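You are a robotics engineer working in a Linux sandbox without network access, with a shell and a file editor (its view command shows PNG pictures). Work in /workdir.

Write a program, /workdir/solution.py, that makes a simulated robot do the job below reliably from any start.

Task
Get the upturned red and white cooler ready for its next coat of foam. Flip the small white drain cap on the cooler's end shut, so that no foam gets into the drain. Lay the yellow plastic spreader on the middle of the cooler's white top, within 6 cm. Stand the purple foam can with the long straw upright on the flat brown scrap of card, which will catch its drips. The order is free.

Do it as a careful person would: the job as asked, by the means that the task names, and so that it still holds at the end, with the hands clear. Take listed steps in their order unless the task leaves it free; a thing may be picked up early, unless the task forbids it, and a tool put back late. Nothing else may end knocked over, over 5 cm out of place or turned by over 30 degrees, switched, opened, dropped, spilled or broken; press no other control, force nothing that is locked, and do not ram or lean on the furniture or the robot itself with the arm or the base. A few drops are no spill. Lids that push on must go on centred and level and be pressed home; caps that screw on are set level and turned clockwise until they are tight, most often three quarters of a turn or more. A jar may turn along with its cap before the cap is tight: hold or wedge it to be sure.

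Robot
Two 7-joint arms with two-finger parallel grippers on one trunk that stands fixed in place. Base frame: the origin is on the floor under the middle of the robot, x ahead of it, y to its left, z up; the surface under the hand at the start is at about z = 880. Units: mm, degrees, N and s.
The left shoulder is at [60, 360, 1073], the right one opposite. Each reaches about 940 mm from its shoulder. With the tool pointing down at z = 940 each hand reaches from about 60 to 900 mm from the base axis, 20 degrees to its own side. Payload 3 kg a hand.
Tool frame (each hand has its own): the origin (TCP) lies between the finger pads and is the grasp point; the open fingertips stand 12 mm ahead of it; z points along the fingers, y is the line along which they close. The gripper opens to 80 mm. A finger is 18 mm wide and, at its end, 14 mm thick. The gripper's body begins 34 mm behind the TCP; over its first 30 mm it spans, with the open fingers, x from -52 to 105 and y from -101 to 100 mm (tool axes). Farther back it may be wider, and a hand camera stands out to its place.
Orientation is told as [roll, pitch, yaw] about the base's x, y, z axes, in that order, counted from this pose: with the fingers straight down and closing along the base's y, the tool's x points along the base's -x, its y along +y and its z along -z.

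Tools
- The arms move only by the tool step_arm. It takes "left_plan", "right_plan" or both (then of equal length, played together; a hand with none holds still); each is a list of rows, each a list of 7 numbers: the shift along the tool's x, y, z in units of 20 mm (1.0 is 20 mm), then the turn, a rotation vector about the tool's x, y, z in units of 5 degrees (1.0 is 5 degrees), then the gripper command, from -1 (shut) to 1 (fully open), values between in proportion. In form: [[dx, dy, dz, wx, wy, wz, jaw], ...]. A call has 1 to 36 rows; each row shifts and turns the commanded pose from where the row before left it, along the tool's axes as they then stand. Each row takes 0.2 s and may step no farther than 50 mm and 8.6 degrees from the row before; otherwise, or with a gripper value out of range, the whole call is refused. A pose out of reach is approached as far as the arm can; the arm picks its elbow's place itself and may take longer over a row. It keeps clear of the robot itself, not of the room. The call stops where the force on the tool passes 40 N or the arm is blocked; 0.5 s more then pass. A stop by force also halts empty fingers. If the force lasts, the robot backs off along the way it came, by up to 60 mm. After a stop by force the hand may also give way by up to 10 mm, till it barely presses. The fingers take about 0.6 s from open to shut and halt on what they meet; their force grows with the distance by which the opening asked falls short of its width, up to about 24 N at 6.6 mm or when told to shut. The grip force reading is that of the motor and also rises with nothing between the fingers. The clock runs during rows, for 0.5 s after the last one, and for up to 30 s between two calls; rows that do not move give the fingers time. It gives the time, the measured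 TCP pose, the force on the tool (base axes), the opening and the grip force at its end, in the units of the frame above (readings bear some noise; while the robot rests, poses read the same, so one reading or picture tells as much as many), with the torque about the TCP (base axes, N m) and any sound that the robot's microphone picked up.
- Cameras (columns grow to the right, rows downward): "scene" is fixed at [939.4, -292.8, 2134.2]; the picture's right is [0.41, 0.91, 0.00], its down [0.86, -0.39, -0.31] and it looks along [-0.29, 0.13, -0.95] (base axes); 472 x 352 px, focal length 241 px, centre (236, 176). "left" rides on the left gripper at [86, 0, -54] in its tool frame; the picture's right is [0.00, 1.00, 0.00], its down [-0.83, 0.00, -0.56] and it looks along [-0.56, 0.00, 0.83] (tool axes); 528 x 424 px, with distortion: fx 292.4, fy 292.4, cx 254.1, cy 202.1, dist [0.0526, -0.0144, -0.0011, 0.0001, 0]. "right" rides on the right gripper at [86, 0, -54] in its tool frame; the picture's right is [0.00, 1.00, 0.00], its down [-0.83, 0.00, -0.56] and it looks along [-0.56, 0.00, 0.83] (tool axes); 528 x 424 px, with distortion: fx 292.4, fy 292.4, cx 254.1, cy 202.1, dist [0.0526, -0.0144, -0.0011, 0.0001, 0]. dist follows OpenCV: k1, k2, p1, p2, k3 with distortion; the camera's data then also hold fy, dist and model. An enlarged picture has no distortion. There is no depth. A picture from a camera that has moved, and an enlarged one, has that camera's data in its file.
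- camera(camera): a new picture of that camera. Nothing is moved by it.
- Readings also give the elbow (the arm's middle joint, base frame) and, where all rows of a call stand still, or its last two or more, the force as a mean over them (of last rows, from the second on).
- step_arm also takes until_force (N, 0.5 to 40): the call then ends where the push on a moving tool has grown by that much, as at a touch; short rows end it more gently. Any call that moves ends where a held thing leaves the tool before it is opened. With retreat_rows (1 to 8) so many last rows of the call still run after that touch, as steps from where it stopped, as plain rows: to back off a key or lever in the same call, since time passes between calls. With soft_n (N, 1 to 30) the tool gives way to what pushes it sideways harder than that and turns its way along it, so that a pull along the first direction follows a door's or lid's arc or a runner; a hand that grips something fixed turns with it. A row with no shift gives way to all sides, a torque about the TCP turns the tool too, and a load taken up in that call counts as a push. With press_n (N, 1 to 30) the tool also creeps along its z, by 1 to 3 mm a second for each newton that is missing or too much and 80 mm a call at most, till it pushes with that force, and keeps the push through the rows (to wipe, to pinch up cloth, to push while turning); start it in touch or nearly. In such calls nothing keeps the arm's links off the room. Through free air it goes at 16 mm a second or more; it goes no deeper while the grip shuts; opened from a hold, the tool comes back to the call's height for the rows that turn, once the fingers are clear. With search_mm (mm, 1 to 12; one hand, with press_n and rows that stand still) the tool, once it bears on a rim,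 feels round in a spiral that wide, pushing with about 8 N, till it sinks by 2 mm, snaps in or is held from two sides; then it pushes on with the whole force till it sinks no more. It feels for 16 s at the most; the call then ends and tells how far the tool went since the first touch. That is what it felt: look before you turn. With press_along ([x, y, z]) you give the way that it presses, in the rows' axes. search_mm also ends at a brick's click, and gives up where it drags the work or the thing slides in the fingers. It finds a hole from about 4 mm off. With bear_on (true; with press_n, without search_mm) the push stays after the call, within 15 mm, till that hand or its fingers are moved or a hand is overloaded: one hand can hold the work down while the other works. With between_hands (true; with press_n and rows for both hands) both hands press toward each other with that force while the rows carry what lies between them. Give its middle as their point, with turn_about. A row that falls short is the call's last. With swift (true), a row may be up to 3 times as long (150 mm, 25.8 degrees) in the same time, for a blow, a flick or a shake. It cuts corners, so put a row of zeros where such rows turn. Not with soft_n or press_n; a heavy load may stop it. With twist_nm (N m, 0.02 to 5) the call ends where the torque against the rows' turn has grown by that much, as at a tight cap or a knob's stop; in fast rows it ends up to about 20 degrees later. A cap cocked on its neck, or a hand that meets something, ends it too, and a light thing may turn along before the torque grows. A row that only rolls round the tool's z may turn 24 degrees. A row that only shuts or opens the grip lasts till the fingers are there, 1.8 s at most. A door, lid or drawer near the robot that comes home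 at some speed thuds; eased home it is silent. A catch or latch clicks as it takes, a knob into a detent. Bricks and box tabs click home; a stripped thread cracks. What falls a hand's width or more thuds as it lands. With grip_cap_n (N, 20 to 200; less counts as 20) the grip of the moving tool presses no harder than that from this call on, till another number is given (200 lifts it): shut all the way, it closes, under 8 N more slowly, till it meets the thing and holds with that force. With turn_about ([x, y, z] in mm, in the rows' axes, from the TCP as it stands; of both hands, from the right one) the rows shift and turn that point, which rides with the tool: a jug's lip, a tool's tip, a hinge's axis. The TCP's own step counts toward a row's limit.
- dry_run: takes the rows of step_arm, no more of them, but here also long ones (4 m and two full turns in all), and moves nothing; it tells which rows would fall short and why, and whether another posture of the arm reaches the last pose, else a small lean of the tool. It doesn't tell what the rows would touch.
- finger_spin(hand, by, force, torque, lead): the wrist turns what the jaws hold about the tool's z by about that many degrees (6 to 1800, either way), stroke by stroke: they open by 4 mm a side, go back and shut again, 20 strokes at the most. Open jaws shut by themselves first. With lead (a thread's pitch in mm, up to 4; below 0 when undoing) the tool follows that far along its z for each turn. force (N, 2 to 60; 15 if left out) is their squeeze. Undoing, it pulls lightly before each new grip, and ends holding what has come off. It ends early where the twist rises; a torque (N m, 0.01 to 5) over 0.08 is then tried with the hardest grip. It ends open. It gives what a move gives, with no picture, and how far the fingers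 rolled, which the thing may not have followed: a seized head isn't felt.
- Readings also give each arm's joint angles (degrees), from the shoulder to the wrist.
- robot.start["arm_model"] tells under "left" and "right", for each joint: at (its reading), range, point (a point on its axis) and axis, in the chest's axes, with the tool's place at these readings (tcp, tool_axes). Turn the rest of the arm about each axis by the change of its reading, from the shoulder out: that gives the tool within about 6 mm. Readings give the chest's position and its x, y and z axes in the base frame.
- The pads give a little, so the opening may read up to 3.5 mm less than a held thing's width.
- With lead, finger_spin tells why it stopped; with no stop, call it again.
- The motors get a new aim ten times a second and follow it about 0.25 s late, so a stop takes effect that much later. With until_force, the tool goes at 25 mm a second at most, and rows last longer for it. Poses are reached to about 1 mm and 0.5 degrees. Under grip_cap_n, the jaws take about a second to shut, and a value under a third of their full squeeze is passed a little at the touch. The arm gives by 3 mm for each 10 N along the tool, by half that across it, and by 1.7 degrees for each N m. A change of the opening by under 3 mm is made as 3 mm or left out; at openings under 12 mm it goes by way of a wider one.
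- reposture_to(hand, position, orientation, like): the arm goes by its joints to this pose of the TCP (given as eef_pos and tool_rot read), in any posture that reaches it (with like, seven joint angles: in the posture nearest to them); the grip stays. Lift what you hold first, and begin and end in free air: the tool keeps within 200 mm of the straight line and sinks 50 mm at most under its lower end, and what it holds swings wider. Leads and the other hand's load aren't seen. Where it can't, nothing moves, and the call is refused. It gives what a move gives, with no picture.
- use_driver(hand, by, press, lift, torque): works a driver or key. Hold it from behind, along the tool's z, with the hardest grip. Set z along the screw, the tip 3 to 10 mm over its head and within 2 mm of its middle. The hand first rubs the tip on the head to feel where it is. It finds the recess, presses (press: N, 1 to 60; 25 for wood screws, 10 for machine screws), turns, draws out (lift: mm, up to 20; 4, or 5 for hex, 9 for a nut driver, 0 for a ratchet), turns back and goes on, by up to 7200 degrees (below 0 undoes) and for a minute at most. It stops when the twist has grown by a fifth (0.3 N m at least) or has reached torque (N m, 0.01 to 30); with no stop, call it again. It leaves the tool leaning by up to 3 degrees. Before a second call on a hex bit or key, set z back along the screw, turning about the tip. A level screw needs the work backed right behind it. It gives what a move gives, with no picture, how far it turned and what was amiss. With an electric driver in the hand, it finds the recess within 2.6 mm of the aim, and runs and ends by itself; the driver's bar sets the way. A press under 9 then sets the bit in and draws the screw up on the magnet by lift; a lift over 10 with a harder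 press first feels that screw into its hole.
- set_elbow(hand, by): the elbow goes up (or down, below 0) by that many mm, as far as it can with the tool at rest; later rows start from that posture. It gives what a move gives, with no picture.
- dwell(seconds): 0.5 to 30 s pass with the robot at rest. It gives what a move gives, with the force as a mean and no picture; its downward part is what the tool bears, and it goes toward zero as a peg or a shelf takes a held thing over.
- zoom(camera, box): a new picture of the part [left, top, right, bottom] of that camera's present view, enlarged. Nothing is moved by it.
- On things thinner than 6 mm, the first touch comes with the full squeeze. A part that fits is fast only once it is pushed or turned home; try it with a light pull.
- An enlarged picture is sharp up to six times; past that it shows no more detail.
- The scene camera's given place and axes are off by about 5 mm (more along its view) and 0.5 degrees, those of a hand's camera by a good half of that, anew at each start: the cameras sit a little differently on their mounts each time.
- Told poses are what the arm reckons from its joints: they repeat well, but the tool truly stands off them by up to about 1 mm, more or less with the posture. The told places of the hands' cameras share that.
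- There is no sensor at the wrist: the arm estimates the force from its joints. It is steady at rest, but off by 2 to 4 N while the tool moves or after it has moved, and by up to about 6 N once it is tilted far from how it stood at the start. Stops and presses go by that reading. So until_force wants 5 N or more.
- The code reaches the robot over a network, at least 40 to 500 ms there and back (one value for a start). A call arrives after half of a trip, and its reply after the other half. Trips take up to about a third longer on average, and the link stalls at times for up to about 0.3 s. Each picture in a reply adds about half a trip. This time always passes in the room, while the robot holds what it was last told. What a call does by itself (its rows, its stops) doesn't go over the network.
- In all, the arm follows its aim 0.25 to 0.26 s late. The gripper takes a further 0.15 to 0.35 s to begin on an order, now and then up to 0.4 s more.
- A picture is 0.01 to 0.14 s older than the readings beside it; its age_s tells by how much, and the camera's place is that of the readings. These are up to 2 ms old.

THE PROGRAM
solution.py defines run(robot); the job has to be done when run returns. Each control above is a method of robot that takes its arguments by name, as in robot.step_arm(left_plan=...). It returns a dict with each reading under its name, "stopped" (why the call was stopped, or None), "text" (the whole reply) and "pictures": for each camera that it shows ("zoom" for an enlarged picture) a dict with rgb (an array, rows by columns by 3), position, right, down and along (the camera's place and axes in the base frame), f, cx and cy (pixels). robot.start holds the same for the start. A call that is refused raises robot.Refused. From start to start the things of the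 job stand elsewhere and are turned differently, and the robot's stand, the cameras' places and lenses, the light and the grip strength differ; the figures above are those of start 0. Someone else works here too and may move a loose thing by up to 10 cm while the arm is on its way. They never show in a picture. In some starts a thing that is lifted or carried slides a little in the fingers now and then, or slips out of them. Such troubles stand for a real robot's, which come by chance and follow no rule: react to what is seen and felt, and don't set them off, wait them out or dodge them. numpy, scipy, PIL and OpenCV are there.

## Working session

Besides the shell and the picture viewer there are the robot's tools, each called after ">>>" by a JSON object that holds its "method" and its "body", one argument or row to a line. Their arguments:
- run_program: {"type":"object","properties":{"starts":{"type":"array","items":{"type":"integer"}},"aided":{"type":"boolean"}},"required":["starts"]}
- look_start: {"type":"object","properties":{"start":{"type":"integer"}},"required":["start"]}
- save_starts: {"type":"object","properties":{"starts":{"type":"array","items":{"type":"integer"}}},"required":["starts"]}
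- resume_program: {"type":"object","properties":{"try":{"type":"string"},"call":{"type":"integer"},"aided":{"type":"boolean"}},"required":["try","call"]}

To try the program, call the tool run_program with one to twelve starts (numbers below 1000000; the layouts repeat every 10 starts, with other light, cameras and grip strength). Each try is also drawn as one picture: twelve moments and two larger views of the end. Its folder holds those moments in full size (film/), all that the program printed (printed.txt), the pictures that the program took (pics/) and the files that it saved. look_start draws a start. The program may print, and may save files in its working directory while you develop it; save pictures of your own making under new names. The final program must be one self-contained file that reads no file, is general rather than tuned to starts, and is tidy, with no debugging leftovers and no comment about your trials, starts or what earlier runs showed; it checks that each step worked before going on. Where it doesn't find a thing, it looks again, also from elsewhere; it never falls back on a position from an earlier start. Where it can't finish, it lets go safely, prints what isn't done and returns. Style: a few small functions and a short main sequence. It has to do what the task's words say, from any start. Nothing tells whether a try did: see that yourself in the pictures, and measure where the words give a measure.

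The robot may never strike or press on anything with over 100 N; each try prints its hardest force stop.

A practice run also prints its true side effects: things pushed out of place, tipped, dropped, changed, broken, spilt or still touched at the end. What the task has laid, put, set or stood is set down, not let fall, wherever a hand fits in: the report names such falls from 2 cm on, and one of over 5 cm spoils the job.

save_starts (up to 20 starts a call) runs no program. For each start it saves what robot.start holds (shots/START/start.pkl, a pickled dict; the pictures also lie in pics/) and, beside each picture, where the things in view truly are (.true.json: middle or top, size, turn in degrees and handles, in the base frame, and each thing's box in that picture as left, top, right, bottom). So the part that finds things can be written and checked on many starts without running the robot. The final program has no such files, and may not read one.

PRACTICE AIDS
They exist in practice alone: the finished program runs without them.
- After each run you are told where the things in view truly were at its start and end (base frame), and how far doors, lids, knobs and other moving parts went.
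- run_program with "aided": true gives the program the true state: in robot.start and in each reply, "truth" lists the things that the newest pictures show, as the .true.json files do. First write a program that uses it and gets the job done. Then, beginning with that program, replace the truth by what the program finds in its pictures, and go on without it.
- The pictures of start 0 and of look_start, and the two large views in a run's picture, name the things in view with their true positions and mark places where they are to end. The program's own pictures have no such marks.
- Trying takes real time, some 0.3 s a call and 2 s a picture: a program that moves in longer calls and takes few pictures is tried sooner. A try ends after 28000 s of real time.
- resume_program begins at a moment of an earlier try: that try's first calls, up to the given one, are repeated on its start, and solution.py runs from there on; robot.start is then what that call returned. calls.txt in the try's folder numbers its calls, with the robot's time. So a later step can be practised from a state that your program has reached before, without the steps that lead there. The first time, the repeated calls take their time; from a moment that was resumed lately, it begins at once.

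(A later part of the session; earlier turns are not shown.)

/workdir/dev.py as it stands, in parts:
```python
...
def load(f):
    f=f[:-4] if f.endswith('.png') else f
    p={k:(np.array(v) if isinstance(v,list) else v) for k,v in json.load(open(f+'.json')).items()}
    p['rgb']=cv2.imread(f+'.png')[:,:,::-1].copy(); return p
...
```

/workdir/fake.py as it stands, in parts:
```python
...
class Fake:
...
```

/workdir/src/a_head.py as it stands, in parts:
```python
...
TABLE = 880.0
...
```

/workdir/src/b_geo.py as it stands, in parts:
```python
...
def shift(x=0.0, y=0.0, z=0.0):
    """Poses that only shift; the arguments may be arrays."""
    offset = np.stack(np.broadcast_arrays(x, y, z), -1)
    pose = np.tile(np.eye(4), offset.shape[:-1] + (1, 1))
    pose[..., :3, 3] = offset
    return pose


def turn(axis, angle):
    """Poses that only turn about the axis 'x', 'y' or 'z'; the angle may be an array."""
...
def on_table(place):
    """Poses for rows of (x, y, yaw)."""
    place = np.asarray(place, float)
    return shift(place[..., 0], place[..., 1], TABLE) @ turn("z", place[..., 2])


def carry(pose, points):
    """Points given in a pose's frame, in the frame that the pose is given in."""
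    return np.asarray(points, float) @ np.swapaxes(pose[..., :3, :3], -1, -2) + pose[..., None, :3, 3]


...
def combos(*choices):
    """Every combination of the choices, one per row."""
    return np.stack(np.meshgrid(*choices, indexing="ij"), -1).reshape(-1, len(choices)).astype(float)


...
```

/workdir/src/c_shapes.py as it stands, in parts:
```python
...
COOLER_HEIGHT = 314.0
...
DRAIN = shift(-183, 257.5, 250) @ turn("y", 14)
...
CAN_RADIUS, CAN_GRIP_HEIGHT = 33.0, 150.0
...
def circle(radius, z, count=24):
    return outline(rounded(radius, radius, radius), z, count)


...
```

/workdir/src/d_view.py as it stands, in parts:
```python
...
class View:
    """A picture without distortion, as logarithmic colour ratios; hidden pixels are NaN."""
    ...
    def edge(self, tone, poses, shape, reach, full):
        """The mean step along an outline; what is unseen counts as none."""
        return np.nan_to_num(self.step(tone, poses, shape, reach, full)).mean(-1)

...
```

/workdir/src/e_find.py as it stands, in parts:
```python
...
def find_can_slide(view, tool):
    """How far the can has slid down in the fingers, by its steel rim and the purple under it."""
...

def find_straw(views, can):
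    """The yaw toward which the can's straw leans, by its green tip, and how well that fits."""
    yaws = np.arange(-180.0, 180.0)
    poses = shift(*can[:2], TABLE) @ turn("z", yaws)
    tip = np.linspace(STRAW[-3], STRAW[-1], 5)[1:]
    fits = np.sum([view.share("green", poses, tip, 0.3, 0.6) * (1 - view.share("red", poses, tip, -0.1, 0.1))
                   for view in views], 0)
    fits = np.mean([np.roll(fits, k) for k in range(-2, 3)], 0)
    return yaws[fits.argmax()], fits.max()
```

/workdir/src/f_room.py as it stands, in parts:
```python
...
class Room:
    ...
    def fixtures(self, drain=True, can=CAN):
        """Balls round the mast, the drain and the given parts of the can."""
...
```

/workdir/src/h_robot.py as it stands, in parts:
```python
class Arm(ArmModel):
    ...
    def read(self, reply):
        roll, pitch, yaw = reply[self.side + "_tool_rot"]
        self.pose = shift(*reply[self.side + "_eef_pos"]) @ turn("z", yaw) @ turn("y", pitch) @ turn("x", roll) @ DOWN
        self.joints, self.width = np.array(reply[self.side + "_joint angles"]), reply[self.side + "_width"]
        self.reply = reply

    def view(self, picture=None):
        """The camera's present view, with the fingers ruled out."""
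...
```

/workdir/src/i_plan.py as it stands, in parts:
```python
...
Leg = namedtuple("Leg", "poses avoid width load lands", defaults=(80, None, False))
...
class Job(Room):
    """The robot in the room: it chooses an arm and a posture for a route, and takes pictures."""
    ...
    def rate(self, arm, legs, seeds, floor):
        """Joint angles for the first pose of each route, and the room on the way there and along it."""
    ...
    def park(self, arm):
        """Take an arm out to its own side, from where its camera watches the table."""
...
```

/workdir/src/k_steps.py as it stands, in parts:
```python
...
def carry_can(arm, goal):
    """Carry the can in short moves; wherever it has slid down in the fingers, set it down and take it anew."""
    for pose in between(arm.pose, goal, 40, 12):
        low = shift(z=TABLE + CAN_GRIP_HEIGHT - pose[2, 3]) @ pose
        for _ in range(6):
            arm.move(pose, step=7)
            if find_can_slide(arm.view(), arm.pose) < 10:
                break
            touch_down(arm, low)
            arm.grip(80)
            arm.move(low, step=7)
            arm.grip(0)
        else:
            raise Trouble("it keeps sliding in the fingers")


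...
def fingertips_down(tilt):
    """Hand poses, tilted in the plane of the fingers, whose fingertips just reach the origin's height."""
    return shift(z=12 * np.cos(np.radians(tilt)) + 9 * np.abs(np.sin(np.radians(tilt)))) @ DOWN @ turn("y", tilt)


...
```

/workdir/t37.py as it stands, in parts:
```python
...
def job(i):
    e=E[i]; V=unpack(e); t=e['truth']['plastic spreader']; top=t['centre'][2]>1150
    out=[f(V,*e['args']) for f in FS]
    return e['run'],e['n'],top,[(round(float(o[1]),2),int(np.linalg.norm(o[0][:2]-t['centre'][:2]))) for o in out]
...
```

```bash
cd /workdir && cat src/g_arm.py src/h_robot.py src/i_plan.py src/j_see.py
```

```text
# ---------------------------------------------------------------- the arms

DOWN = turn("y", 180)                                  # the tool pointing down, camera toward the robot
CAMERA = shift(86, 0, -54) @ turn("y", -34.3)          # a hand's camera in the tool frame; it looks along z
HAND = np.array([(0, y, z, 20) for y in range(-81, 82, 27) for z in (-56, -82)]
                + [(x, y, z, 8) for x in (-12, 12) for y in (-93, 93) for z in (-44, -95)]
                + [(-34, 0, -52, 18), (-34, 0, -70, 18), (-46, 0, -40, 6), (88, 0, -58, 22), (55, 0, -80, 18),
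                   (0, 70, -122, 28), (0, 0, -135, 48), (0, 0, -190, 50), (0, 0, -245, 54)], float)


def finger_balls(width):
    return np.array([(0, side * (width / 2 + y), z, r) for side in (-1, 1)
                     for y, z, r in ((7, 3, 9), (10, -12, 11), (15, -28, 12))])


def between(start, goal, step, degrees):
    """Poses along the straight ways from start to goal, the last being the goal."""
    spin, way = twist(start, goal), goal[..., :3, 3] - start[..., :3, 3]
    count = np.maximum(np.linalg.norm(way, axis=-1) / step, np.degrees(np.linalg.norm(spin, axis=-1)) / degrees)
    count = max(1, int(np.ceil(np.max(count))))
    for part in np.arange(1, count + 1) / count:
        pose = start.copy()
        pose[..., :3, :3] = Rotation.from_rotvec(spin * part).as_matrix() @ start[..., :3, :3]
        pose[..., :3, 3] += way * part
        yield pose


class ArmModel:
    """Kinematics of one arm, for many rows of joint angles at once."""

    def __init__(self, start, side):
        model, chest = start["arm_model"][side], np.eye(4)
        chest[:3, :3], chest[:3, 3] = np.transpose(start["chest axes"]), start["chest position"]
        self.at, (self.low, self.high) = np.array(model["at"]), np.transpose(model["range"])
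        self.points, self.axes = carry(chest, model["point"]), np.array(model["axis"]) @ chest[:3, :3].T
        self.axes /= np.linalg.norm(self.axes, axis=1, keepdims=True)
        self.tool = chest @ shift(*model["tcp"])
        self.tool[:3, :3] = chest[:3, :3] @ Rotation.from_matrix(np.transpose(model["tool_axes"])).as_matrix()
        self.shoulder = self.points[0]
        self.column = np.array([(*self.shoulder - (0, 0, z), 90) for z in (0, 100, 200, 300)])

    def frames(self, joints):
        """The tool's pose, and a point and the axis of each joint."""
        pose, points, axes = shift(np.zeros(len(joints))), [], []
        for point, axis, angle in zip(self.points, self.axes, np.radians(joints - self.at).T):
            points.append(pose[:, :3, :3] @ point + pose[:, :3, 3])
            axes.append(pose[:, :3, :3] @ axis)
            cross, angle = np.cross(np.eye(3), axis), angle[:, None, None]
            spin = np.eye(3) + np.sin(angle) * cross + (1 - np.cos(angle)) * cross @ cross
            pose[:, :3, :3] = pose[:, :3, :3] @ spin
            pose[:, :3, 3] = points[-1] - pose[:, :3, :3] @ point
        return pose @ self.tool, np.stack(points, 1), np.stack(axes, 1)

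    def solve(self, goal, joints, rounds):
        """Joint angles that reach the goals with the least motion, and by how many mm they miss."""
        for _ in range(rounds):
            tool, points, axes = self.frames(joints)
            error = np.c_[(goal[:, :3, 3] - tool[:, :3, 3]) / 300, twist(tool, goal)]
            size = np.linalg.norm(error, axis=1, keepdims=True)
            effect = np.concatenate([np.cross(axes, tool[:, None, :3, 3] - points) / 300, axes], 2)
            pull = np.linalg.solve(np.swapaxes(effect, 1, 2) @ effect + 1e-3 * np.eye(6),
                                   (error / np.maximum(1, 2 * size))[..., None])
            joints = np.clip(joints + np.degrees(effect @ pull)[..., 0], self.low, self.high)
        return joints, 300 * size[:, 0]

    def slack(self, joints):
        """Degrees left to the nearest joint limit or to the stretched arm."""
        return np.minimum(np.minimum(joints - self.low, self.high - joints).min(1), joints[:, 3] - 33)

    def balls(self, joints, width):
        """Balls round the upper arm (4), the forearm (8), the hand, and last the fingers (6)."""
        tool, points, axes = self.frames(joints)
        shoulder, elbow, wrist = points[:, 1], points[:, 3], points[:, 4]
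        back, bulge = axes[:, 4] * np.sign(self.axes[4] @ (self.points[3] - self.points[4])), -axes[:, 5]
        links = [(shoulder + 60 * axes[:, 1], 70), (shoulder - 60 * axes[:, 1], 70),
                 (0.6 * shoulder + 0.4 * points[:, 2], 65), (0.25 * shoulder + 0.75 * points[:, 2], 65),
                 (elbow + 60 * axes[:, 3], 62), (elbow - 60 * axes[:, 3], 62), (wrist + 320 * back, 62),
                 (wrist + 230 * back, 60), (wrist + 150 * back + 75 * bulge, 40),
                 (wrist + 75 * back + 85 * bulge, 42), (wrist + 75 * bulge, 56), (wrist, 56)]
        links = np.stack([np.c_[centre, np.full(len(centre), radius)] for centre, radius in links], 1)
        return np.concatenate([links, placed(tool, np.r_[HAND, finger_balls(width)])], 1)


class Arm(ArmModel):
    """One arm of the robot: its readings, its moves and its camera."""

    def __init__(self, robot, side):
        super().__init__(robot.start, side)
        self.robot, self.side, self.jaw, self.parked = robot, side, 1.0, False
        self.read(robot.start)
        self.mount = find_mount_error(View(robot.start["pictures"][side]), self.pose)

    def read(self, reply):
        roll, pitch, yaw = reply[self.side + "_tool_rot"]
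        self.pose = shift(*reply[self.side + "_eef_pos"]) @ turn("z", yaw) @ turn("y", pitch) @ turn("x", roll) @ DOWN
        self.joints, self.width = np.array(reply[self.side + "_joint angles"]), reply[self.side + "_width"]
        self.reply = reply

    def view(self, picture=None):
        """The camera's present view, with the fingers ruled out."""
        if picture is None:
            picture = self.robot.camera(camera=self.side)["pictures"][self.side]
        view = View(picture, self.pose[:3, :3] @ self.mount)
        for side in (-1, 1):
            for inner, outer, tip in ((-4, 20, 14), (5, 32, -3)):
                across = side * (self.width / 2 + np.array((inner, outer)))
                view.hide(carry(self.pose, combos((-12, 12), across, (-34, tip))))
        return view

    def send(self, rows, **options):
        rows = np.c_[rows, np.full(len(rows), self.jaw)]
        self.read(self.robot.step_arm(**{self.side + "_plan": rows.tolist()}, **options))

    def grip(self, opening):
        self.jaw = opening / 40 - 1
        self.send(np.zeros((4, 6)))

    def move(self, *goals, step=35, **options):
        """Go straight from goal to goal; only a touch that until_force asks for may end that early."""
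        poses = [self.pose]
        for goal in goals:
            poses += between(poses[-1], goal, step, max(1, step / 5))
        steps = np.linalg.inv(poses[:-1]) @ poses[1:]
        rows = np.c_[steps[:, :3, 3] / 20, np.degrees(twist(np.eye(4), steps)) / 5]
        for first in range(0, len(rows), 36):
            self.send(rows[first:first + 36], **options)
            stopped, aim = self.reply["stopped"], poses[min(first + 36, len(rows))]
            if stopped and "until_force" in options and "left the tool" not in stopped:
                return
            if stopped or np.linalg.norm((aim - self.pose)[:3, 3]) > 12:
                raise Trouble(f"the {self.side} arm didn't get there ({stopped or 'out of reach'})")

    def travel(self, joints):
        """Go to these joint angles along the straight way in joint space."""
        self.parked = False
        count = int(np.abs(joints - self.joints).max() // 50) + 1
        for via in np.linspace(self.joints, joints, count + 1)[1:]:
            pose = self.frames(via[None])[0][0]
            angles = Rotation.from_matrix((pose @ DOWN)[:3, :3]).as_euler("xyz", degrees=True)
            self.read(self.robot.reposture_to(hand=self.side, position=pose[:3, 3].tolist(),
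                                              orientation=angles.tolist(), like=via.tolist()))
            if self.reply["stopped"]:
                raise Trouble(f"the {self.side} arm was stopped")


# ---------------------------------------------------------------- choosing moves

# A straight piece of a route: the hand's poses at its end (one for each choice of the route's options),
# the balls to keep clear of, the fingers' opening, balls round what they hold (tool frame),
# and whether the fingers are meant to come down on a top.
Leg = namedtuple("Leg", "poses avoid width load lands", defaults=(80, None, False))


def aimed(target, azimuth, elevation, distance, roll=0.0):
    """Hand poses whose camera looks at the target along an azimuth, down at an elevation."""
    return (shift(*target) @ turn("z", azimuth) @ turn("y", 90 + elevation) @ shift(z=-distance)
            @ turn("z", roll) @ np.linalg.inv(CAMERA))


class Job(Room):
    """The robot in the room: it chooses an arm and a posture for a route, and takes pictures."""

    def __init__(self, robot):
        super().__init__()
        self.robot, self.arms = robot, [Arm(robot, "right"), Arm(robot, "left")]
        self.random = np.random.default_rng(0)

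    def other(self, arm):
        return self.arms[arm is self.arms[0]]

    def spare(self, arm, joints, leg, rows):
        """The room that rows of joint angles leave to the things, to the robot itself and to its limits."""
        balls, other = arm.balls(joints, leg.width), self.other(arm)
        balls[:, -6:, 2] += 30 * leg.lands
        robot = np.r_[other.balls(other.joints[None], 80)[0], other.column]
        heights = balls[..., 2] - balls[..., 3] - TABLE
        gaps = [self.cooler_gap(balls) - 5, ball_gap(balls, leg.avoid) - 5, self.clutter_gap(balls[:, 4:]),
                heights[:, 4:12].min(1) - 65, heights[:, 12:].min(1) - 8, 2 * (arm.slack(joints) - 3),
                ball_gap(balls, robot) - 25, ball_gap(balls[:, 10:], arm.column) - 10,
                ball_gap(balls[:, 10:], balls[:, :3]) - 10]
        if leg.load is not None:
            load = placed(arm.frames(joints)[0], leg.load[rows])
            gaps += [self.cooler_gap(load), ball_gap(load, np.r_[leg.avoid, robot]), ball_gap(load, balls[:, :12])]
        return np.min(gaps, 0)

    def follow(self, arm, joints, legs, room, floor, stride):
        """The room at the tightest place along the legs from rows of joint angles on.

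        A row is given up once its room is down to the floor. No joint may move by over stride in a step.
        """
        joints, room, poses = joints.copy(), room.copy(), arm.frames(joints)[0]
        for leg in legs:
            rows = np.flatnonzero(room > floor)
            for pose in between(poses[rows], leg.poses[rows], 35, 10) if len(rows) else ():
                live = rows[room[rows] > floor]
                if len(live):
                    after, miss = arm.solve(pose[room[rows] > floor], joints[live], 3)
                    ease = np.minimum(40 - 10 * miss, 3 * (stride - np.abs(after - joints[live]).max(1)))
                    room[live] = np.min([room[live], self.spare(arm, after, leg, live), ease], 0)
                    joints[live] = after
            poses = leg.poses
        return room

    def rate(self, arm, legs, seeds, floor):
        """Joint angles for the first pose of each route, and the room on the way there and along it."""
        joints, miss = arm.solve(legs[0].poses, seeds, 20)
        ease = np.min([arm.slack(joints) - 12, 150 - joints[:, 3], 62 - np.abs(joints[:, 1])], 0)
        room = np.min([self.spare(arm, joints, legs[0], None) - 10, 3 * ease, 30 - 30 * (miss // 1)], 0)
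        room = self.follow(arm, joints, legs[1:], room, floor, 20)
        for part in np.arange(1, 12) / 12:
            live = np.flatnonzero(room > floor)
            if len(live):
                via = arm.joints + part * (joints[live] - arm.joints)
                room[live] = np.minimum(room[live], self.spare(arm, via, legs[0], live) + 5 - 80 * part * (1 - part))
        return joints, room

    def best(self, arm, route, ideal, spread, count):
        """The options within ideal +- spread and the first joint angles that give a route the most room."""
        ideal, spread = np.array(ideal, float), np.array(spread, float)
        offs = self.random.uniform(-1, 1, (count, len(ideal)))
        seeds = self.random.uniform(arm.low, arm.high, (count, 7)) * (0.5, 0.4, 0.5, 0.8, 0.7, 0.8, 0.7)
        seeds[::3] = arm.joints + self.random.normal(0, 15, seeds[::3].shape)
        for floor in (-40, -25, -10, 0):
            joints, room = self.rate(arm, route(ideal + spread * offs), seeds, floor)
            worth = room + 2 * np.minimum(room, 8) - 4 * (offs ** 2).sum(1) - 0.05 * np.abs(joints - arm.joints).max(1)
            order = np.argsort(-np.where(room > floor, worth, -np.inf))[:min(16, (room > floor).sum())]
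            if not len(order):
                return None
            plan, picks = (ideal + spread * offs[order[:1]], joints[order[0]]), np.resize(order, 160)
            jitter = self.random.normal(size=(160, 7 + len(ideal))) * (np.arange(160) >= len(order))[:, None]
            offs, seeds = np.clip(offs[picks] + 0.15 * jitter[:, 7:], -1, 1), joints[picks] + 10 * jitter[:, :7]
        return plan

    def check(self, arm, legs):
        if self.follow(arm, arm.joints[None], legs, np.ones(1), 0, 40)[0] <= 0:
            raise Trouble("the way isn't free")

    def enter(self, arm, route, ideal, spread, count):
        """Take the arm to the first pose of a route that it can follow; gives the options, or None."""
        plan = self.best(arm, route, ideal, spread, count)
        if plan is None:
            return None
        try:
            arm.travel(plan[1])
            self.check(arm, route(plan[0]))
        except (Trouble, self.robot.Refused):
            return None
        return plan[0]

    def park(self, arm):
        """Take an arm out to its own side, from where its camera watches the table."""
        side = np.sign(arm.shoulder[1])

        def route(options):
            return [Leg(aimed((self.cooler[0] - 280, 280 * side, TABLE + 80), *options.T), self.fixtures())]
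        for count in (300, 1000, 1000):
            if not arm.parked:
                arm.parked = self.enter(arm, route, (-65 * side, 42, 650, 0), (15, 6, 60, 60), count) is not None

    def begin(self, route, ideal, spread):
        """Take whichever arm can follow the route to its first pose, the other being out of the way."""
        for which, count in ((0, 500), (0, 1500), (1, 1000), (1, 2000), (0, 3000)):
            arm = self.arms[which]
            self.park(self.other(arm))
            options = self.enter(arm, route, ideal, spread, count)
            if options is not None:
                return arm, options
        raise Trouble("neither arm has room for it")

    def look_at(self, target, ideal, spread):
        """Aim a hand's camera at the target from about this azimuth, elevation and distance."""
        def route(options):
            return [Leg(aimed(target, *options.T), self.fixtures())]
        return self.begin(route, (*ideal, 0), (*spread, 180))[0]


# ---------------------------------------------------------------- looking

def table_views(job, arms):
    """Fresh views for flat things on the table, with what the cooler and the can hide ruled out."""
    views = [arm.view() for arm in arms]
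    for view in views:
        view.hide(carry(on_table(job.cooler), np.r_[COOLER_TOP[0], COOLER_RIM[0], COOLER_FOOT[0]]))
        view.hide(carry(on_table(job.can), np.r_[circle(CAN_RADIUS + 2, 0)[0], circle(CAN_RADIUS + 2, 205)[0]]))
    return views


def work_area(job):
    """The centre and the half sizes of the table within reach."""
    return np.array((job.cooler[0] - 180, 50)), (230, 640)


def see_cooler(job):
    """Find the cooler, drawing the hands back for a wider view if need be."""
    pictures = job.robot.start["pictures"]
    views = [View(pictures["scene"])] + [arm.view(pictures[arm.side]) for arm in job.arms]
    for _ in range(4):
        place, fit = find_cooler(views)
        if fit > 0.08:
            job.cooler = find_cooler(views[1:], place)[0]
            job.drain = on_table(job.cooler) @ DRAIN
            return
        for arm in job.arms:
            arm.move(shift(x=-30, z=30) @ arm.pose)
        views = [View(job.robot.camera(camera="scene")["pictures"]["scene"])] + [arm.view() for arm in job.arms]
    raise Trouble("the cooler wasn't found")


def seek(job, spot, name, likely, middle=60):
    """Look at a likely place from various sides, and in between all over the table, till spot(job) finds its thing.

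    The camera aims at the height of the thing's middle, so that all of a tall one is in the picture.
    """
    x = job.cooler[0] - 280
    for attempt, target in enumerate((likely, likely, (x, 370), (x, -270), likely, (x, 50), job.cooler, (x, 560))):
        height = COOLER_HEIGHT if job.cooler_gap(np.array([(*target[:2], TABLE, 0)])) < 0 else middle
        azimuth = job.random.uniform(-30, 70) if attempt else 30
        job.look_at((*target[:2], TABLE + height), (azimuth, 45, 480), (25, 8, 70))
        if spot(job):
            return
    raise Trouble(f"the {name} wasn't found")


def seek_can(job):
    beside_drain = job.cooler[0] - 280, 370
    seek(job, spot_can, "can", beside_drain if job.can is None else job.can, middle=170)


def spot_can(job, arms=None):
    """Look for the can with both hands, or with the given ones near its last place."""
    views = {arm: arm.view() for arm in job.arms}
    area = (job.can, (130, 130)) if arms else work_area(job)
    place, fit = find_can([views[arm] for arm in arms or job.arms], *area)
    yaw, straw_fit = find_straw(views.values(), place)
    if job.can is not None and np.linalg.norm(place - job.can[:2]) < 12 and (arms or straw_fit < 0.5):
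        yaw, straw_fit = job.can[2], 1.0
    found = fit > 0.35 and straw_fit >= 0.5
    if found:
        job.can = np.r_[place, yaw]
    return found


def spot_card(job):
    """Look for the card; less of it needs to show where it was last seen, as the can may stand on it."""
    views = table_views(job, job.arms)
    place, fit = find_card(views, *work_area(job))
    found = fit > 0.33
    if not found and job.card is not None:
        place, fit = find_card(views, job.card, (10, 10))
        found = fit > 0.15
    if found:
        job.card = place
    return found


def spot_spreader(job, arms=None):
    """Look for the spreader on the table and on the cooler, or with the given hands near its last place.

    On the white top a weaker fit will do: glare pales it there, and nothing else there is yellow.
    """
    areas = {COOLER_HEIGHT: (job.cooler, (240, 300)), 0: work_area(job)}
    for height, area in ({job.spreader_height: (job.spreader, (130, 130))} if arms else areas).items():
        views = [arm.view() for arm in arms or job.arms] if height else table_views(job, arms or job.arms)
        place, fit = find_spreader(views, *area, height)
        if fit > (0.3 if height else 0.45):
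            job.spreader, job.spreader_height = place, height
            return True
    return False
```

```bash
cd /workdir && cat src/z_debug.py fake.py t39.py lib.py build.sh; ls runs | tail -30
```

```text
# ================================================================ DEBUG
import pickle, time, traceback
np.set_printoptions(suppress=True, precision=1, linewidth=200)
OVERRIDE = set("@OVERRIDE@".split(","))
TRUTH, LOG, T0 = {}, [], time.time()
NOW = {"t": 0, "n": 0}
wrap = lambda a, m=360: (a + m / 2) % m - m / 2
OUT = __import__("sys").stdout if __import__("sys").argv[0].startswith(("fake", "t")) else open("log.txt", "w")
def say(*a): print(f"[{NOW['n']:3d} {NOW['t']:6.1f}]", *a, flush=True, file=OUT)
def note(reply):
    NOW["t"] = reply.get("t", NOW["t"])
    tr = reply.get("truth") or []
    for t in (tr if isinstance(tr, list) else tr["things"]):
        old = TRUTH.get(t["name"])
        if t["name"] in ("drain cap", "plastic spreader", "steel-belted cooler", "expanding foam can", "scrap card") and old and (np.abs(np.subtract(old["centre"], t["centre"])).max() > 1.5 or old.get("now") != t.get("now")):
            say("   TRUTH", t["name"], old["centre"], "->", t["centre"], t.get("yaw"), t.get("tilt"), t.get("now"))
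        TRUTH[t["name"]] = t
class Spy:
    def __init__(s, r): s.r, s.start, s.Refused = r, r.start, r.Refused; note(r.start)
    def __getattr__(s, name):
        def call(**kw):
            NOW["n"] += 1
            try: reply = getattr(s.r, name)(**kw)
            except s.Refused as e: say("REFUSED", name, str(e)[:200]); raise
            note(reply)
            if name in ("step_arm", "reposture_to"):
                h = kw.get("hand") or ("left" if "left_plan" in kw else "right")
                heard = [l for l in reply["text"].split("\n") if l.startswith("heard")]
                more = f"dq {np.abs(np.subtract(kw['like'], reply[h + '_joint angles'])).max():.0f}" if name == "reposture_to" else f"rows {len(kw[h + '_plan'])}"
                say(name[:4], h[0], reply[h + "_eef_pos"], "F", reply[h + "_ft_force"], "w", reply[h + "_width"], more, (reply["stopped"] or "")[:70], *heard)
            return reply
        return call
_vinit = View.__init__
def vinit(s, picture, mount_error=0.0):
    _vinit(s, picture, mount_error); s.raw = (dict(picture), mount_error)
View.__init__ = vinit
def pack(v):
    p = dict(v.raw[0]); p["rgb"] = cv2.imencode(".png", np.asarray(p["rgb"], np.uint8))[1]
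    return p, v.raw[1], cv2.imencode(".png", v.hidden)[1]
def wrapped(name, thing, conv):
    f = globals()[name]
    def g(views, *a):
        views = list(views); t0 = time.time(); out = f(views, *a); t = TRUTH.get(thing)
        LOG.append(dict(name=name, views=[pack(v) for v in views], args=a, out=out, truth=dict(TRUTH), n=NOW["n"]))
        want = conv(t, *a) if t else None
        if name == "find_drain":
            say(name, out[0][:3, 3], round(out[1], 1), f"fit {out[2]:.2f}", "err", want and ((np.linalg.inv(want[0]) @ out[0])[:3, 3], round(out[1] - want[1], 1)))
        else:
            err = None
            if want:
                err = np.atleast_1d(out[0] - want[0]).astype(float)
                if len(err) != 2: err[-1] = wrap(err[-1], 180 if name == "find_card" else 360)
            say(name, len(views), np.array(out[0]), f"fit {out[1]:.2f}", "err", err, f"{time.time() - t0:.1f}s")
        return want if want and name[5:] in OVERRIDE else out
    globals()[name] = g
wrapped("find_cooler", "steel-belted cooler", lambda t, *a: (np.r_[np.add(t["centre"][:2], (1, -4)), t["yaw"] - 90], 1.0))
wrapped("find_drain", "drain cap", lambda t, near: (shift(*(t["pivot"] - near[:3, 3])) @ near, t["now"], 1.0))
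wrapped("find_spreader", "plastic spreader", lambda t, c, s, h=0: (np.r_[t["centre"][:2], t["yaw"]], float(abs(t["centre"][2] - TABLE - h) < 30)))
wrapped("find_card", "scrap card", lambda t, *a: (np.r_[t["centre"][:2], t["yaw"]], 1.0))
wrapped("find_can", "expanding foam can", lambda t, *a: (np.array(t["centre"][:2]), 1.0))
wrapped("find_straw", "expanding foam can", lambda t, *a: (t["yaw"] + 180, 1.0))
_slide = find_can_slide
def find_can_slide(view, tool):
    out, t = _slide(view, tool), TRUTH.get("expanding foam can")
    true = t and tool[2, 3] - TABLE - 150 - (t["centre"][2] - 987)
    LOG.append(dict(name="find_can_slide", views=[pack(view)], args=(tool,), out=out, truth=dict(TRUTH), n=NOW["n"]))
    say("SLIDE", out, "true", true and round(true, 1))
    return out
_best = Job.best
def best(s, arm, route, ideal, spread, count):
    t0 = time.time(); r = _best(s, arm, route, ideal, spread, count)
    room = r and s.rate(arm, route(r[0]), r[1][None], -99)[1]
    say("plan", route.__qualname__.split(".<")[0], arm.side, *(r or ["NONE"]), "room", room, f"{time.time() - t0:.1f}s")
    return r
Job.best = best
if "halfway" in OVERRIDE:
    SPREADER_STEP = SPREADER_STEP[:2] + (lambda job: lay_spreader(job, halfway=not job.spreader_height),)
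_run = run
_trouble = Trouble.__init__
def trouble(s, *a): say("TROUBLE", *a); _trouble(s, *a)
Trouble.__init__ = trouble
def run(robot):
    try: _run(Spy(robot))
    except Exception: traceback.print_exc(file=__import__("sys").stdout)
    finally:
        say("real", round(time.time() - T0))
        if LOG: pickle.dump(LOG, open("log.pkl", "wb"))
"""kinematic stand-in for the robot, for testing the planning offline"""
import sys,pickle,numpy as np,io,contextlib
src=''.join(open(f).read() for f in sorted(__import__('glob').glob('/workdir/src/*_*.py'))).replace('@OVERRIDE@','')
exec(compile(src,'sol','exec'))
from dev import start_truth
class Fake:
    class Refused(Exception): pass
    def __init__(s,n,jit=0,seed=0):
        s.start=pickle.load(open(f'/workdir/shots/{n}/start.pkl','rb')); tr=start_truth(n); r=np.random.default_rng(seed)
        s.m={h:ArmModel(s.start,h) for h in('left','right')}; s.q={h:np.array(s.start[h+'_joint angles']) for h in s.m}; s.w={h:80. for h in s.m}
        g=lambda k,o=0:np.r_[tr[k]['centre'][:2],tr[k]['yaw']+o].astype(float)
        s.cooler=g('steel-belted cooler',-90)+(1,-4,0); s.P=dict(spreader=g('plastic spreader'),can=g('expanding foam can',180),card=g('scrap card'))
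        room=Room(); room.cooler=s.cooler
        while jit:
            P={k:v+np.r_[r.uniform(-jit,jit,2),r.uniform(-180,180)] for k,v in s.P.items()}
            pts=dict(spreader=carry(on_table(P['spreader']),SPREADER[0]),card=carry(on_table(P['card']),CARD[0]),can=carry(on_table(P['can']),circle(33,100)[0]))
            ok=all(v[:,0].min()>s.cooler[0]-355 and room.cooler_gap(np.c_[v,np.zeros(len(v))])>(4 if k!='can' else 35) for k,v in pts.items())
            if ok and np.linalg.norm((P['can']-P['card'])[:2])>100 and room.cooler_gap(placed(on_table(P['card']),CAN_BODY))>10 and room.cooler_gap(placed(on_table(P['can']),CAN))>10: s.P=P;break
        s.cap=132.; s.top=False; s.held=None; s.calls=0
    def T(s,h): return s.m[h].frames(s.q[h][None])[0][0]
    def reply(s,stopped=None):
        d=dict(stopped=stopped,text='',pictures=s.start['pictures'],t=0); s.calls+=1
        for h in s.m:
            T=s.T(h); d[h+'_eef_pos']=T[:3,3].round(1).tolist(); d[h+'_tool_rot']=Rotation.from_matrix((T@DOWN)[:3,:3]).as_euler('xyz',degrees=True).tolist()
            d[h+'_joint angles']=s.q[h].tolist(); d[h+'_width']=s.w[h]; d[h+'_ft_force']=[0,0,0]
        return d
    def camera(s,camera): return s.reply()
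    def reposture_to(s,hand,position,orientation,like): s.q[hand]=np.array(like); return s.reply()
    def step_arm(s,left_plan=None,right_plan=None,until_force=None,**k):
        h='left' if left_plan else 'right'; T=s.T(h)
        for r in left_plan or right_plan:
            D=shift(*np.array(r[:3])*20); D[:3,:3]=Rotation.from_rotvec(np.array(r[3:6])*5,degrees=True).as_matrix(); T=T@D
            assert np.linalg.norm(r[:3])<=2.5 and np.linalg.norm(r[3:6])*5<=8.6
            q,miss=s.m[h].solve(T[None],s.q[h][None],4); s.q[h]=q[0]
            w=(r[6]+1)*40
            if 'press_n' in k: s.P['spreader'][:2]+=(T@D-T)[:2,3]
            if w<5 and s.w[h]>70:
                for k,wd in(('spreader',27),('can',64)):
                    L=shift(z=314*(k=='spreader' and s.top))@on_table(s.P[k])
                    if np.linalg.norm((T-L)[:2,3])<50 and T[2,3]<L[2,3]+200: s.held=(k,np.linalg.inv(T)@L,wd)
            if w>40 and s.held:
                L=T@s.held[1]; s.P[s.held[0]]=np.r_[L[:2,3],np.degrees(np.arctan2(L[1,0],L[0,0]))]; s.top|=s.held[0]=='spreader' and L[2,3]>1100; s.held=None
            s.w[h]=s.held[2] if s.held else w
            if until_force and w<5 and not s.held: s.cap=0.
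            if until_force and (T[2,3]<(893 if w>5 else 901)+314*(s.top and not s.held) or s.held and (T@s.held[1])[2,3]<(883 if s.held[0]=='can' else 1194)): return s.reply('touch')
        return s.reply()
def trial(n,jit=0,seed=0):
    f=Fake(n,jit,seed); G=globals()
    G['find_cooler']=lambda *a:(f.cooler,1); G['find_mount_error']=lambda *a:np.zeros(3)
    G['find_drain']=lambda v,near:(on_table(f.cooler)@DRAIN,f.cap,1)
    G['find_spreader']=lambda v,c,s,h=0:(f.P['spreader'],float((h>0)==f.top))
    G['find_card']=lambda *a:(f.P['card'],1); G['find_can']=lambda *a:(f.P['can'][:2],1); G['find_straw']=lambda *a:(f.P['can'][2],1)
    G['find_can_slide']=lambda *a:0
    print('=====',n,seed,f.cooler,f.P); run(f)
if __name__=='__main__':
    jit=int(sys.argv[1])
    for a in sys.argv[2:]: trial(int(a)%10,jit,int(a))
import fake, fake2
from fake import *
import time
fake.say=lambda *a:None
def route_for(job,ALONG):
    def route(options):
        azimuth, back, swing, along, across = options.T
        hold = turn("y", 90) @ turn("z", 180) @ shift(z=-5)
        take = shift(*job.can[:2], TABLE + 150) @ turn("z", azimuth) @ hold
        put = on_table(job.card) @ shift(along, across, 153) @ turn("z", azimuth + swing - job.card[2]) @ hold
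        load = placed(np.linalg.inv(take) @ on_table(job.can), CAN)
        whole, head, free = (job.fixtures(can=parts) for parts in (CAN, CAN_HEAD, CAN[:0]))
        behind = shift(z=-back)
        return [Leg(shift(z=260) @ take @ behind @ turn("y", -30), whole), Leg(take @ behind, whole),
                Leg(take @ shift(z=-50), whole), Leg(take, head), Leg(shift(z=32) @ take, free, 66, load),
                Leg(shift(z=29) @ put, free, 66, load), Leg(put, free, 80, load),
                Leg(put @ behind, free), Leg(shift(z=260) @ put @ behind @ turn("y", -30), free)]
    return route
fake.find_mount_error=lambda *a:np.zeros(3)
Fake.__init__=fake2._init
for off in ((0,0),(3,-2),(6,-3),(6,3),(9,0)):
  for A,B in ((0,0),(14,0),(14,4)):
    res=[]
    for seed in range(3):
        f=Fake(3); job=Job(f); job.random=np.random.default_rng(seed)
        job.cooler=f.cooler; job.drain=on_table(f.cooler)@DRAIN; job.cap_angle=0; job.can=f.P['can']; job.card=f.P['card']+(*off,0)
        job.park(job.arms[1]); job.look_at((*job.can[:2],TABLE+170),(30,45,480),(25,8,70))
        route=route_for(job,A); arm=job.arms[0]
        r=fake._best(job,arm,route,(20,115,0,0,0),(130,35,120,A,B),500) or fake._best(job,arm,route,(20,115,0,0,0),(130,35,120,A,B),1500)
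        res.append(r and (round(float(job.rate(arm,route(r[0]),r[1][None],-99)[1][0]),1),r[0][0,3:].round().tolist()))
    print(off,A,B,res,flush=True)
import glob,sys,time
for f in sorted(glob.glob('/workdir/src/[a-y]_*.py')): exec(compile(open(f).read(),f,'exec'))
from dev import *
np.set_printoptions(suppress=True,precision=1,linewidth=200)
wrap=lambda a,m=360:(a+m/2)%m-m/2
def entries(name,pat='runs/*/log.pkl'):
    for f in sorted(glob.glob(pat)):
        for e in pickle.load(open(f,'rb')):
            if e['name']==name: e['run']=f.split('/')[1]; yield e
def unpack(e,masks=True):
    out=[]
    for p,m,h in e['views']:
        p=dict(p); p['rgb']=cv2.imdecode(p['rgb'],1); v=View(p,m); v.pic=p
        if masks: v.hidden=cv2.imdecode(h,0)
        out.append(v)
    return out
def crop(v,P,half,size=200,im=None):
    """enlarged cut round world point P, half = mm"""
    im=shown(v.pic) if im is None else im
    u,w,d=v.pixels(np.eye(4),[P]); r=max(8,half*v.focal/max(d[0],30))
    k=size/2/r; M=np.array([[k,0,size/2-k*u[0]],[0,k,size/2-k*w[0]]],float)
    return cv2.warpAffine(im,M,(size,size),flags=cv2.INTER_CUBIC),M
def mark(im,M,v,T,P,col=(0,255,0)):
    u,w,d=v.pixels(T,P)
    for a,b,c in zip(u,w,d):
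        x,y=M@(a,b,1)
        if c>5 and abs(x)<3000 and abs(y)<3000: cv2.circle(im,(int(round(x)),int(round(y))),1,col,-1)
def sheet(ims,n,out):
    while len(ims)%n: ims.append(np.zeros_like(ims[0]))
    cv2.imwrite(out,np.vstack([np.hstack(ims[i:i+n]) for i in range(0,len(ims),n)]))
def label(im,t): cv2.putText(im,t,(2,12),0,0.42,(0,255,255),1); return im
def room_of(e):
    tr=e['truth']; r=Room()
    t=tr['steel-belted cooler']; r.cooler=np.r_[np.add(t['centre'][:2],(1,-4)),t['yaw']-90]
    g=lambda k,o=0: np.r_[tr[k]['centre'][:2],tr[k]['yaw']+o].astype(float) if k in tr else None
    r.can=g('expanding foam can',180); r.card=g('scrap card'); r.spreader=g('plastic spreader')
    return r
def masked(e,can=True):
    V=unpack(e); r=room_of(e)
    for v in V:
        v.hide(carry(on_table(r.cooler), np.r_[COOLER_TOP[0], COOLER_RIM[0], COOLER_FOOT[0]]))
        if can: v.hide(carry(on_table(r.can), np.r_[circle(CAN_RADIUS + 2, 0)[0], circle(CAN_RADIUS + 2, 205)[0]]))
    return V,r
_search=search
AWAY=[None,50]
def search(score,*a,**k):
    if AWAY[0] is None: return _search(score,*a,**k)
    return _search(lambda p,s: np.where(np.linalg.norm(p[:,:2]-AWAY[0][:2],axis=1)>AWAY[1],score(p,s),-9),*a,**k)
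def false_best(f,true,*a,r=50):
    AWAY[:]=true,r
    try: return f(*a)
    finally: AWAY[0]=None
#!/bin/bash
# build.sh            -> clean solution.py ; build.sh debug [overrides] -> with debug layer
cd /workdir; cat src/[a-y]_*.py > solution.py
if [ "$1" = debug ]; then sed "s/@OVERRIDE@/$2/" src/z_debug.py >> solution.py; fi
python -c "import ast;ast.parse(open('/workdir/solution.py').read())"; wc -l solution.py
024_start302
024_start303
024_start306
024_start311
024_start317
025_start302
026_start19565
026_start2046
026_start30877
026_start410
026_start419908
026_start52739
026_start5521
026_start63112
026_start641357
026_start7213
026_start774203
026_start8834
027_start15563
027_start1722
027_start264
027_start3341
027_start41208
027_start530186
027_start626319
027_start700452
027_start83536
027_start88075
027_start9497
027_start98120
```

```bash
cd /workdir && python - <<'EOF'
import re
p='src/e_find.py'; s=open(p).read()
a=s.index('def find_can_slide'); b=s.index('def find_straw')
s=s[:a]+'''def can_sits_high(view, tool):
    """Whether the held can's steel rim, and the purple under it, still show where the grip has put them."""
    rim, arc = circle(34.5, 189.5, 40), circle(CAN_RADIUS, 186, 40)[0]
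    neck = arc[arc[:, 0] > 20], np.array((0, 0, 1))
    slide, y, z = combos(np.arange(-5, 8), (-2, 0, 2), (2, 3.5, 5, 6.5, 8)).T
    poses = tool @ shift(-CAN_GRIP_HEIGHT - slide, y, z) @ turn("y", 90)
    fits = (view.edge("red", poses, neck, 1.5, 0.25), -view.edge("light", poses, neck, 1.5, 0.5),
            -view.edge("red", poses, rim, 1.5, 0.2))
    return np.mean(fits, 0).max() > 0.36


'''+s[b:]
open(p,'w').write(s)
p='src/k_steps.py'; s=open(p).read()
s=s.replace("if find_can_slide(arm.view(), arm.pose) < 10:","if can_sits_high(arm.view(), arm.pose):")
open(p,'w').write(s)
p='src/z_debug.py'; s=open(p).read()
s=s.replace("_slide = find_can_slide","_slide = can_sits_high").replace("def find_can_slide(view, tool):","def can_sits_high(view, tool):")
open(p,'w').write(s)
p='fake.py'; s=open(p).read()
s=s.replace("G['find_can_slide']=lambda *a:0","G['can_sits_high']=lambda *a:True")
open(p,'w').write(s)
EOF
cat > t43.py <<'EOF'
from lib import *
D=pickle.load(open('held.pkl','rb'))
import collections
res=collections.Counter()
for e in D:
    v=View(e['pic'],e['mount']); r=can_sits_high(v,e['tool'])
    t=e['true']; res[(None if t is None else int(round(t/5)*5),bool(r))]+=1
for k in sorted(res,key=str): print(k,res[k])
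EOF
OMP_NUM_THREADS=1 python t43.py; cat fake2.py; nproc
```

```text
(0, True) 6
(10, True) 3
(20, False) 9
(20, True) 9
(30, False) 5
(35, False) 2
(55, False) 2
(None, False) 7
(None, True) 151
"""synthetic layouts from the ranges of the real ones"""
import fake
from fake import *
_init=Fake.__init__
def layout(seed):
    r=np.random.default_rng(seed); room=Room()
    room.cooler=np.r_[r.choice([620,670,720,770,820,870]),r.choice([-169,-119,-69,-19,31]),16.]
    while 1:
        u=lambda a,b,c,d:np.r_[room.cooler[:2]+(r.uniform(a,b),r.uniform(c,d)),r.uniform(-180,180)]
        P=dict(spreader=u(-320,-250,-230,50),can=u(-325,-185,350,515),card=u(-315,-195,185,475))
        pts=dict(spreader=carry(on_table(P['spreader']),SPREADER[0]),card=carry(on_table(P['card']),CARD[0]),can=carry(on_table(P['can']),circle(33,100)[0]))
        ok=all(v[:,0].min()>room.cooler[0]-360 and room.cooler_gap(np.c_[v,np.zeros(len(v))])>(4 if k!='can' else 35) for k,v in pts.items())
        if ok and 100<np.linalg.norm((P['can']-P['card'])[:2])<230 and room.cooler_gap(placed(on_table(P['card']),CAN_BODY))>10 and room.cooler_gap(placed(on_table(P['can']),CAN))>10: return room.cooler,P
def init(s,n,jit,seed): _init(s,n); s.cooler,s.P=layout(seed)
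Fake.__init__=init
if __name__=='__main__':
    for a in range(int(sys.argv[1]),int(sys.argv[2])): trial(a%10,0,a); sys.stdout.flush()
2
```

```bash
cd /workdir && cat > t44.py <<'EOF'
import fake, fake2
from fake import *
import time
fake.say=lambda *a:None
def route_for(job,ENTRY,VIEW):
    def route(options):
        along, across, tilt, flip, yaw, short = options.T
        hold = shift(along) @ turn("z", 180 * (flip > 0)) @ fingertips_down(tilt)
        take = shift(z=job.spreader_height) @ on_table(job.spreader) @ shift(y=across) @ hold
        in_view = take @ turn("y", -tilt.clip(0)) @ shift(z=-VIEW) @ turn("y", tilt.clip(0))
        put = shift(job.cooler[0] - short, job.cooler[1], TABLE + COOLER_HEIGHT) @ turn("z", yaw) @ hold
        rise = COOLER_HEIGHT + 35 - job.spreader_height
        path = [(shift(z=max(rise + 30, ENTRY)) @ take, 80), (in_view, 80), (shift(z=30) @ take, 80), (take, 80),
                (shift(z=rise) @ take, 30), (shift(z=18) @ put, 30), (put, 30), (put @ shift(z=-90), 80)]
        return [Leg(poses, job.fixtures(), width, lands=index > 0) for index, (poses, width) in enumerate(path)]
    return route
def slide_for(job,H):
    def route(options):
        along, yaw, tilt = options.T
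        way=shift(*(job.cooler[:2]-job.spreader[:2]))
        place = shift(z=314)@on_table(job.spreader) @ shift(along, 0, 8) @ turn("z", job.cooler[2] - job.spreader[2] + yaw)
        press = place @ fingertips_down(tilt)
        path = (shift(z=H) @ press, shift(z=30) @ press, press, way @ press, shift(z=H) @ way @ press)
        return [Leg(poses, job.fixtures(), 0 if index else 80, lands=index > 0) for index, poses in enumerate(path)]
    return route
fake.find_mount_error=lambda *a:np.zeros(3)
Fake.__init__=fake2._init
r=np.random.default_rng(1)
for k in range(int(sys.argv[1]),int(sys.argv[2])):
    r=np.random.default_rng(k)
    f=Fake(k%10); job=Job(f)
    job.cooler=f.cooler; job.drain=on_table(f.cooler)@DRAIN; job.cap_angle=0; job.can=f.P['can']; job.card=f.P['card']
    job.spreader=np.r_[carry(on_table(f.cooler),[(r.uniform(-130,-45),r.uniform(-60,30),0)])[0,:2],r.uniform(-180,180)]; job.spreader_height=314
    if k==8: job.spreader=np.array((722,-158,-16.))
    job.park(job.arms[1]); arm=job.arms[0]; res=[]
    for E,V in ((160,150),(110,100),(80,70)):
        route=route_for(job,E,V)
        p=fake._best(job,arm,route,(-5, 0, 8, 0, 0, 12), (6, 14, 35, 1, 180, 16),1500)
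        res.append(p and round(float(job.rate(arm,route(p[0]),p[1][None],-99)[1][0]),1))
    route=slide_for(job,66); p=fake._best(job,arm,route,(-15, 0, -10), (45, 40, 15),1500)
    res.append(p and round(float(job.rate(arm,route(p[0]),p[1][None],-99)[1][0]),1))
    print(k,job.cooler,job.spreader,res,flush=True)
EOF
export OMP_NUM_THREADS=1; (timeout 550 python t44.py 0 15 > o1.txt &) ; timeout 550 python t44.py 15 30 > o2.txt; sleep 5; cat o1.txt o2.txt
```

```text
0 [ 820. -119.   16.] [ 756.9 -174.2 -165.2] [15.2, 22.6, 23.5, 16.1]
1 [ 720. -119.   16.] [ 629.8 -118.3 -128.1] [18.2, 26.3, 26.4, 30.0]
2 [ 870. -168.   16.] [ 775.5 -229.6  113.1] [None, None, 4.9, None]
3 [770.  31.  16.] [662.7 -40.  108.5] [None, 6.8, 8.6, None]
4 [ 770. -169.   16.] [ 725.9 -196.2  171.4] [22.2, 27.3, 25.1, 29.9]
5 [ 620. -119.   16.] [ 557.3 -123.8    5.5] [25.8, 26.6, 26.0, 30.0]
6 [670. -69.  16.] [ 597.  -120.2  -47.1] [26.2, 26.5, 26.2, 30.0]
7 [720. -18.  16.] [640.4 -19.2  99.2] [4.7, 16.3, 25.7, 26.0]
8 [ 770. -169.   16.] [ 722. -158.  -16.] [21.2, 26.5, 25.2, 30.0]
9 [720. -18.  16.] [675.6 -66.3  37.1] [14.7, 23.5, 25.7, 30.0]
10 [ 820. -119.   16.] [ 784.5 -172.1  118.2] [None, None, None, None]
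11 [ 720. -119.   16.] [ 609.7 -166.3   36.5] [26.5, 26.5, 26.1, 30.0]
12 [ 870. -168.   16.] [ 758.6 -173.7 -111.8] [None, None, 4.9, None]
13 [770.  31.  16.] [711.   31.7 112. ] [None, None, None, None]
14 [ 770. -169.   16.] [ 720.5 -211.8   73. ] [5.6, 18.3, 26.5, 29.5]
15 [ 620. -119.   16.] [ 547.9 -125.7  -56. ] [26.4, 26.5, 27.1, 30.0]
16 [670. -69.  16.] [ 597.2 -112.  -146.1] [25.8, 25.5, 26.3, 30.0]
17 [720. -18.  16.] [676.6 -77.8  20.8] [25.3, 24.0, 24.8, 30.0]
18 [ 770. -169.   16.] [ 676.4 -191.1  -78.9] [5.3, 26.0, 26.8, 25.8]
19 [720. -18.  16.] [623.  -21.6 -81.4] [10.8, 18.4, 24.4, 24.6]
20 [ 820. -119.   16.] [ 723.  -166.1 -136.2] [19.2, 13.0, 12.4, 14.4]
21 [ 720. -119.   16.] [ 660.4 -141.8   75.5] [18.5, 26.2, 26.4, 30.0]
22 [ 870. -168.   16.] [ 786.6 -235.7 -148.1] [9.2, 13.4, 15.1, None]
23 [770.  31.  16.] [ 702.4    9.2 -133.7] [12.1, 10.6, 9.3, 11.3]
24 [ 770. -169.   16.] [ 678.5 -219.7   26.9] [14.8, 26.5, 25.1, 30.0]
25 [ 620. -119.   16.] [ 524.7 -208.7 -102. ] [27.1, 27.3, 27.3, 30.0]
26 [670. -69.  16.] [ 595.9 -130.7 -155.7] [25.8, 25.6, 26.6, 30.0]
27 [720. -18.  16.] [ 660.8  -68.  -136.4] [15.0, 22.3, 24.2, 29.8]
28 [ 770. -169.   16.] [ 709.2 -166.    95.7] [None, 13.2, 19.0, 26.2]
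29 [720. -18.  16.] [603.1 -66.5   6.9] [20.3, 25.6, 24.4, 29.8]
```

```bash
cd /workdir && ls runs/027_start41208 && cat runs/027_start41208/printed.txt | sort | uniq -c; tail -60 runs/027_start41208/calls.txt | cut -c1-160
```

```text
calls.txt
film
film.png
pics
printed.txt
solution.py
      1 Not done: lay the spreader on the cooler
     19 Trying to lay the spreader on the cooler: neither arm has room for it
      1 Trying to lay the spreader on the cooler: the right arm didn't get there (stopped in row 34 (right hand): the held thing left the tool; the commanded pose is now the measured one)
103 350.5 s step_arm
104 350.9 s camera
105 351.6 s camera
106 353.9 s step_arm
107 356.0 s step_arm
108 358.4 s step_arm
109 358.9 s camera
110 361.9 s step_arm
111 363.4 s step_arm
112 365.1 s step_arm
113 367.0 s step_arm
114 368.5 s step_arm
115 370.7 s step_arm
116 372.6 s step_arm
117 373.0 s camera
118 375.2 s step_arm
119 375.6 s camera
120 377.8 s step_arm
121 378.2 s camera
122 380.4 s step_arm
123 380.8 s camera
124 382.9 s step_arm
125 383.4 s camera
126 386.8 s step_arm
127 389.5 s step_arm
128 391.4 s step_arm
129 394.0 s step_arm
130 396.6 s step_arm
131 399.2 s reposture_to
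132 401.1 s reposture_to
133 410.1 s reposture_to
134 412.4 s reposture_to
135 412.8 s camera
136 413.4 s camera
137 414.4 s camera
138 415.0 s camera
139 417.0 s camera
140 417.6 s camera
141 421.3 s reposture_to
142 423.5 s reposture_to
143 436.2 s camera
144 436.9 s camera
145 448.4 s camera
146 449.1 s camera
147 462.9 s camera
148 463.6 s camera
149 477.8 s camera
150 478.5 s camera
151 494.7 s camera
152 495.3 s camera
153 509.5 s camera
154 510.1 s camera
155 522.0 s camera
156 522.6 s camera
157 536.2 s camera
158 536.9 s camera
159 549.6 s camera
160 550.3 s camera
161 564.9 s camera
162 565.5 s camera
```

```bash
cd /workdir && ./build.sh debug ""
```

```text
1100 solution.py
```

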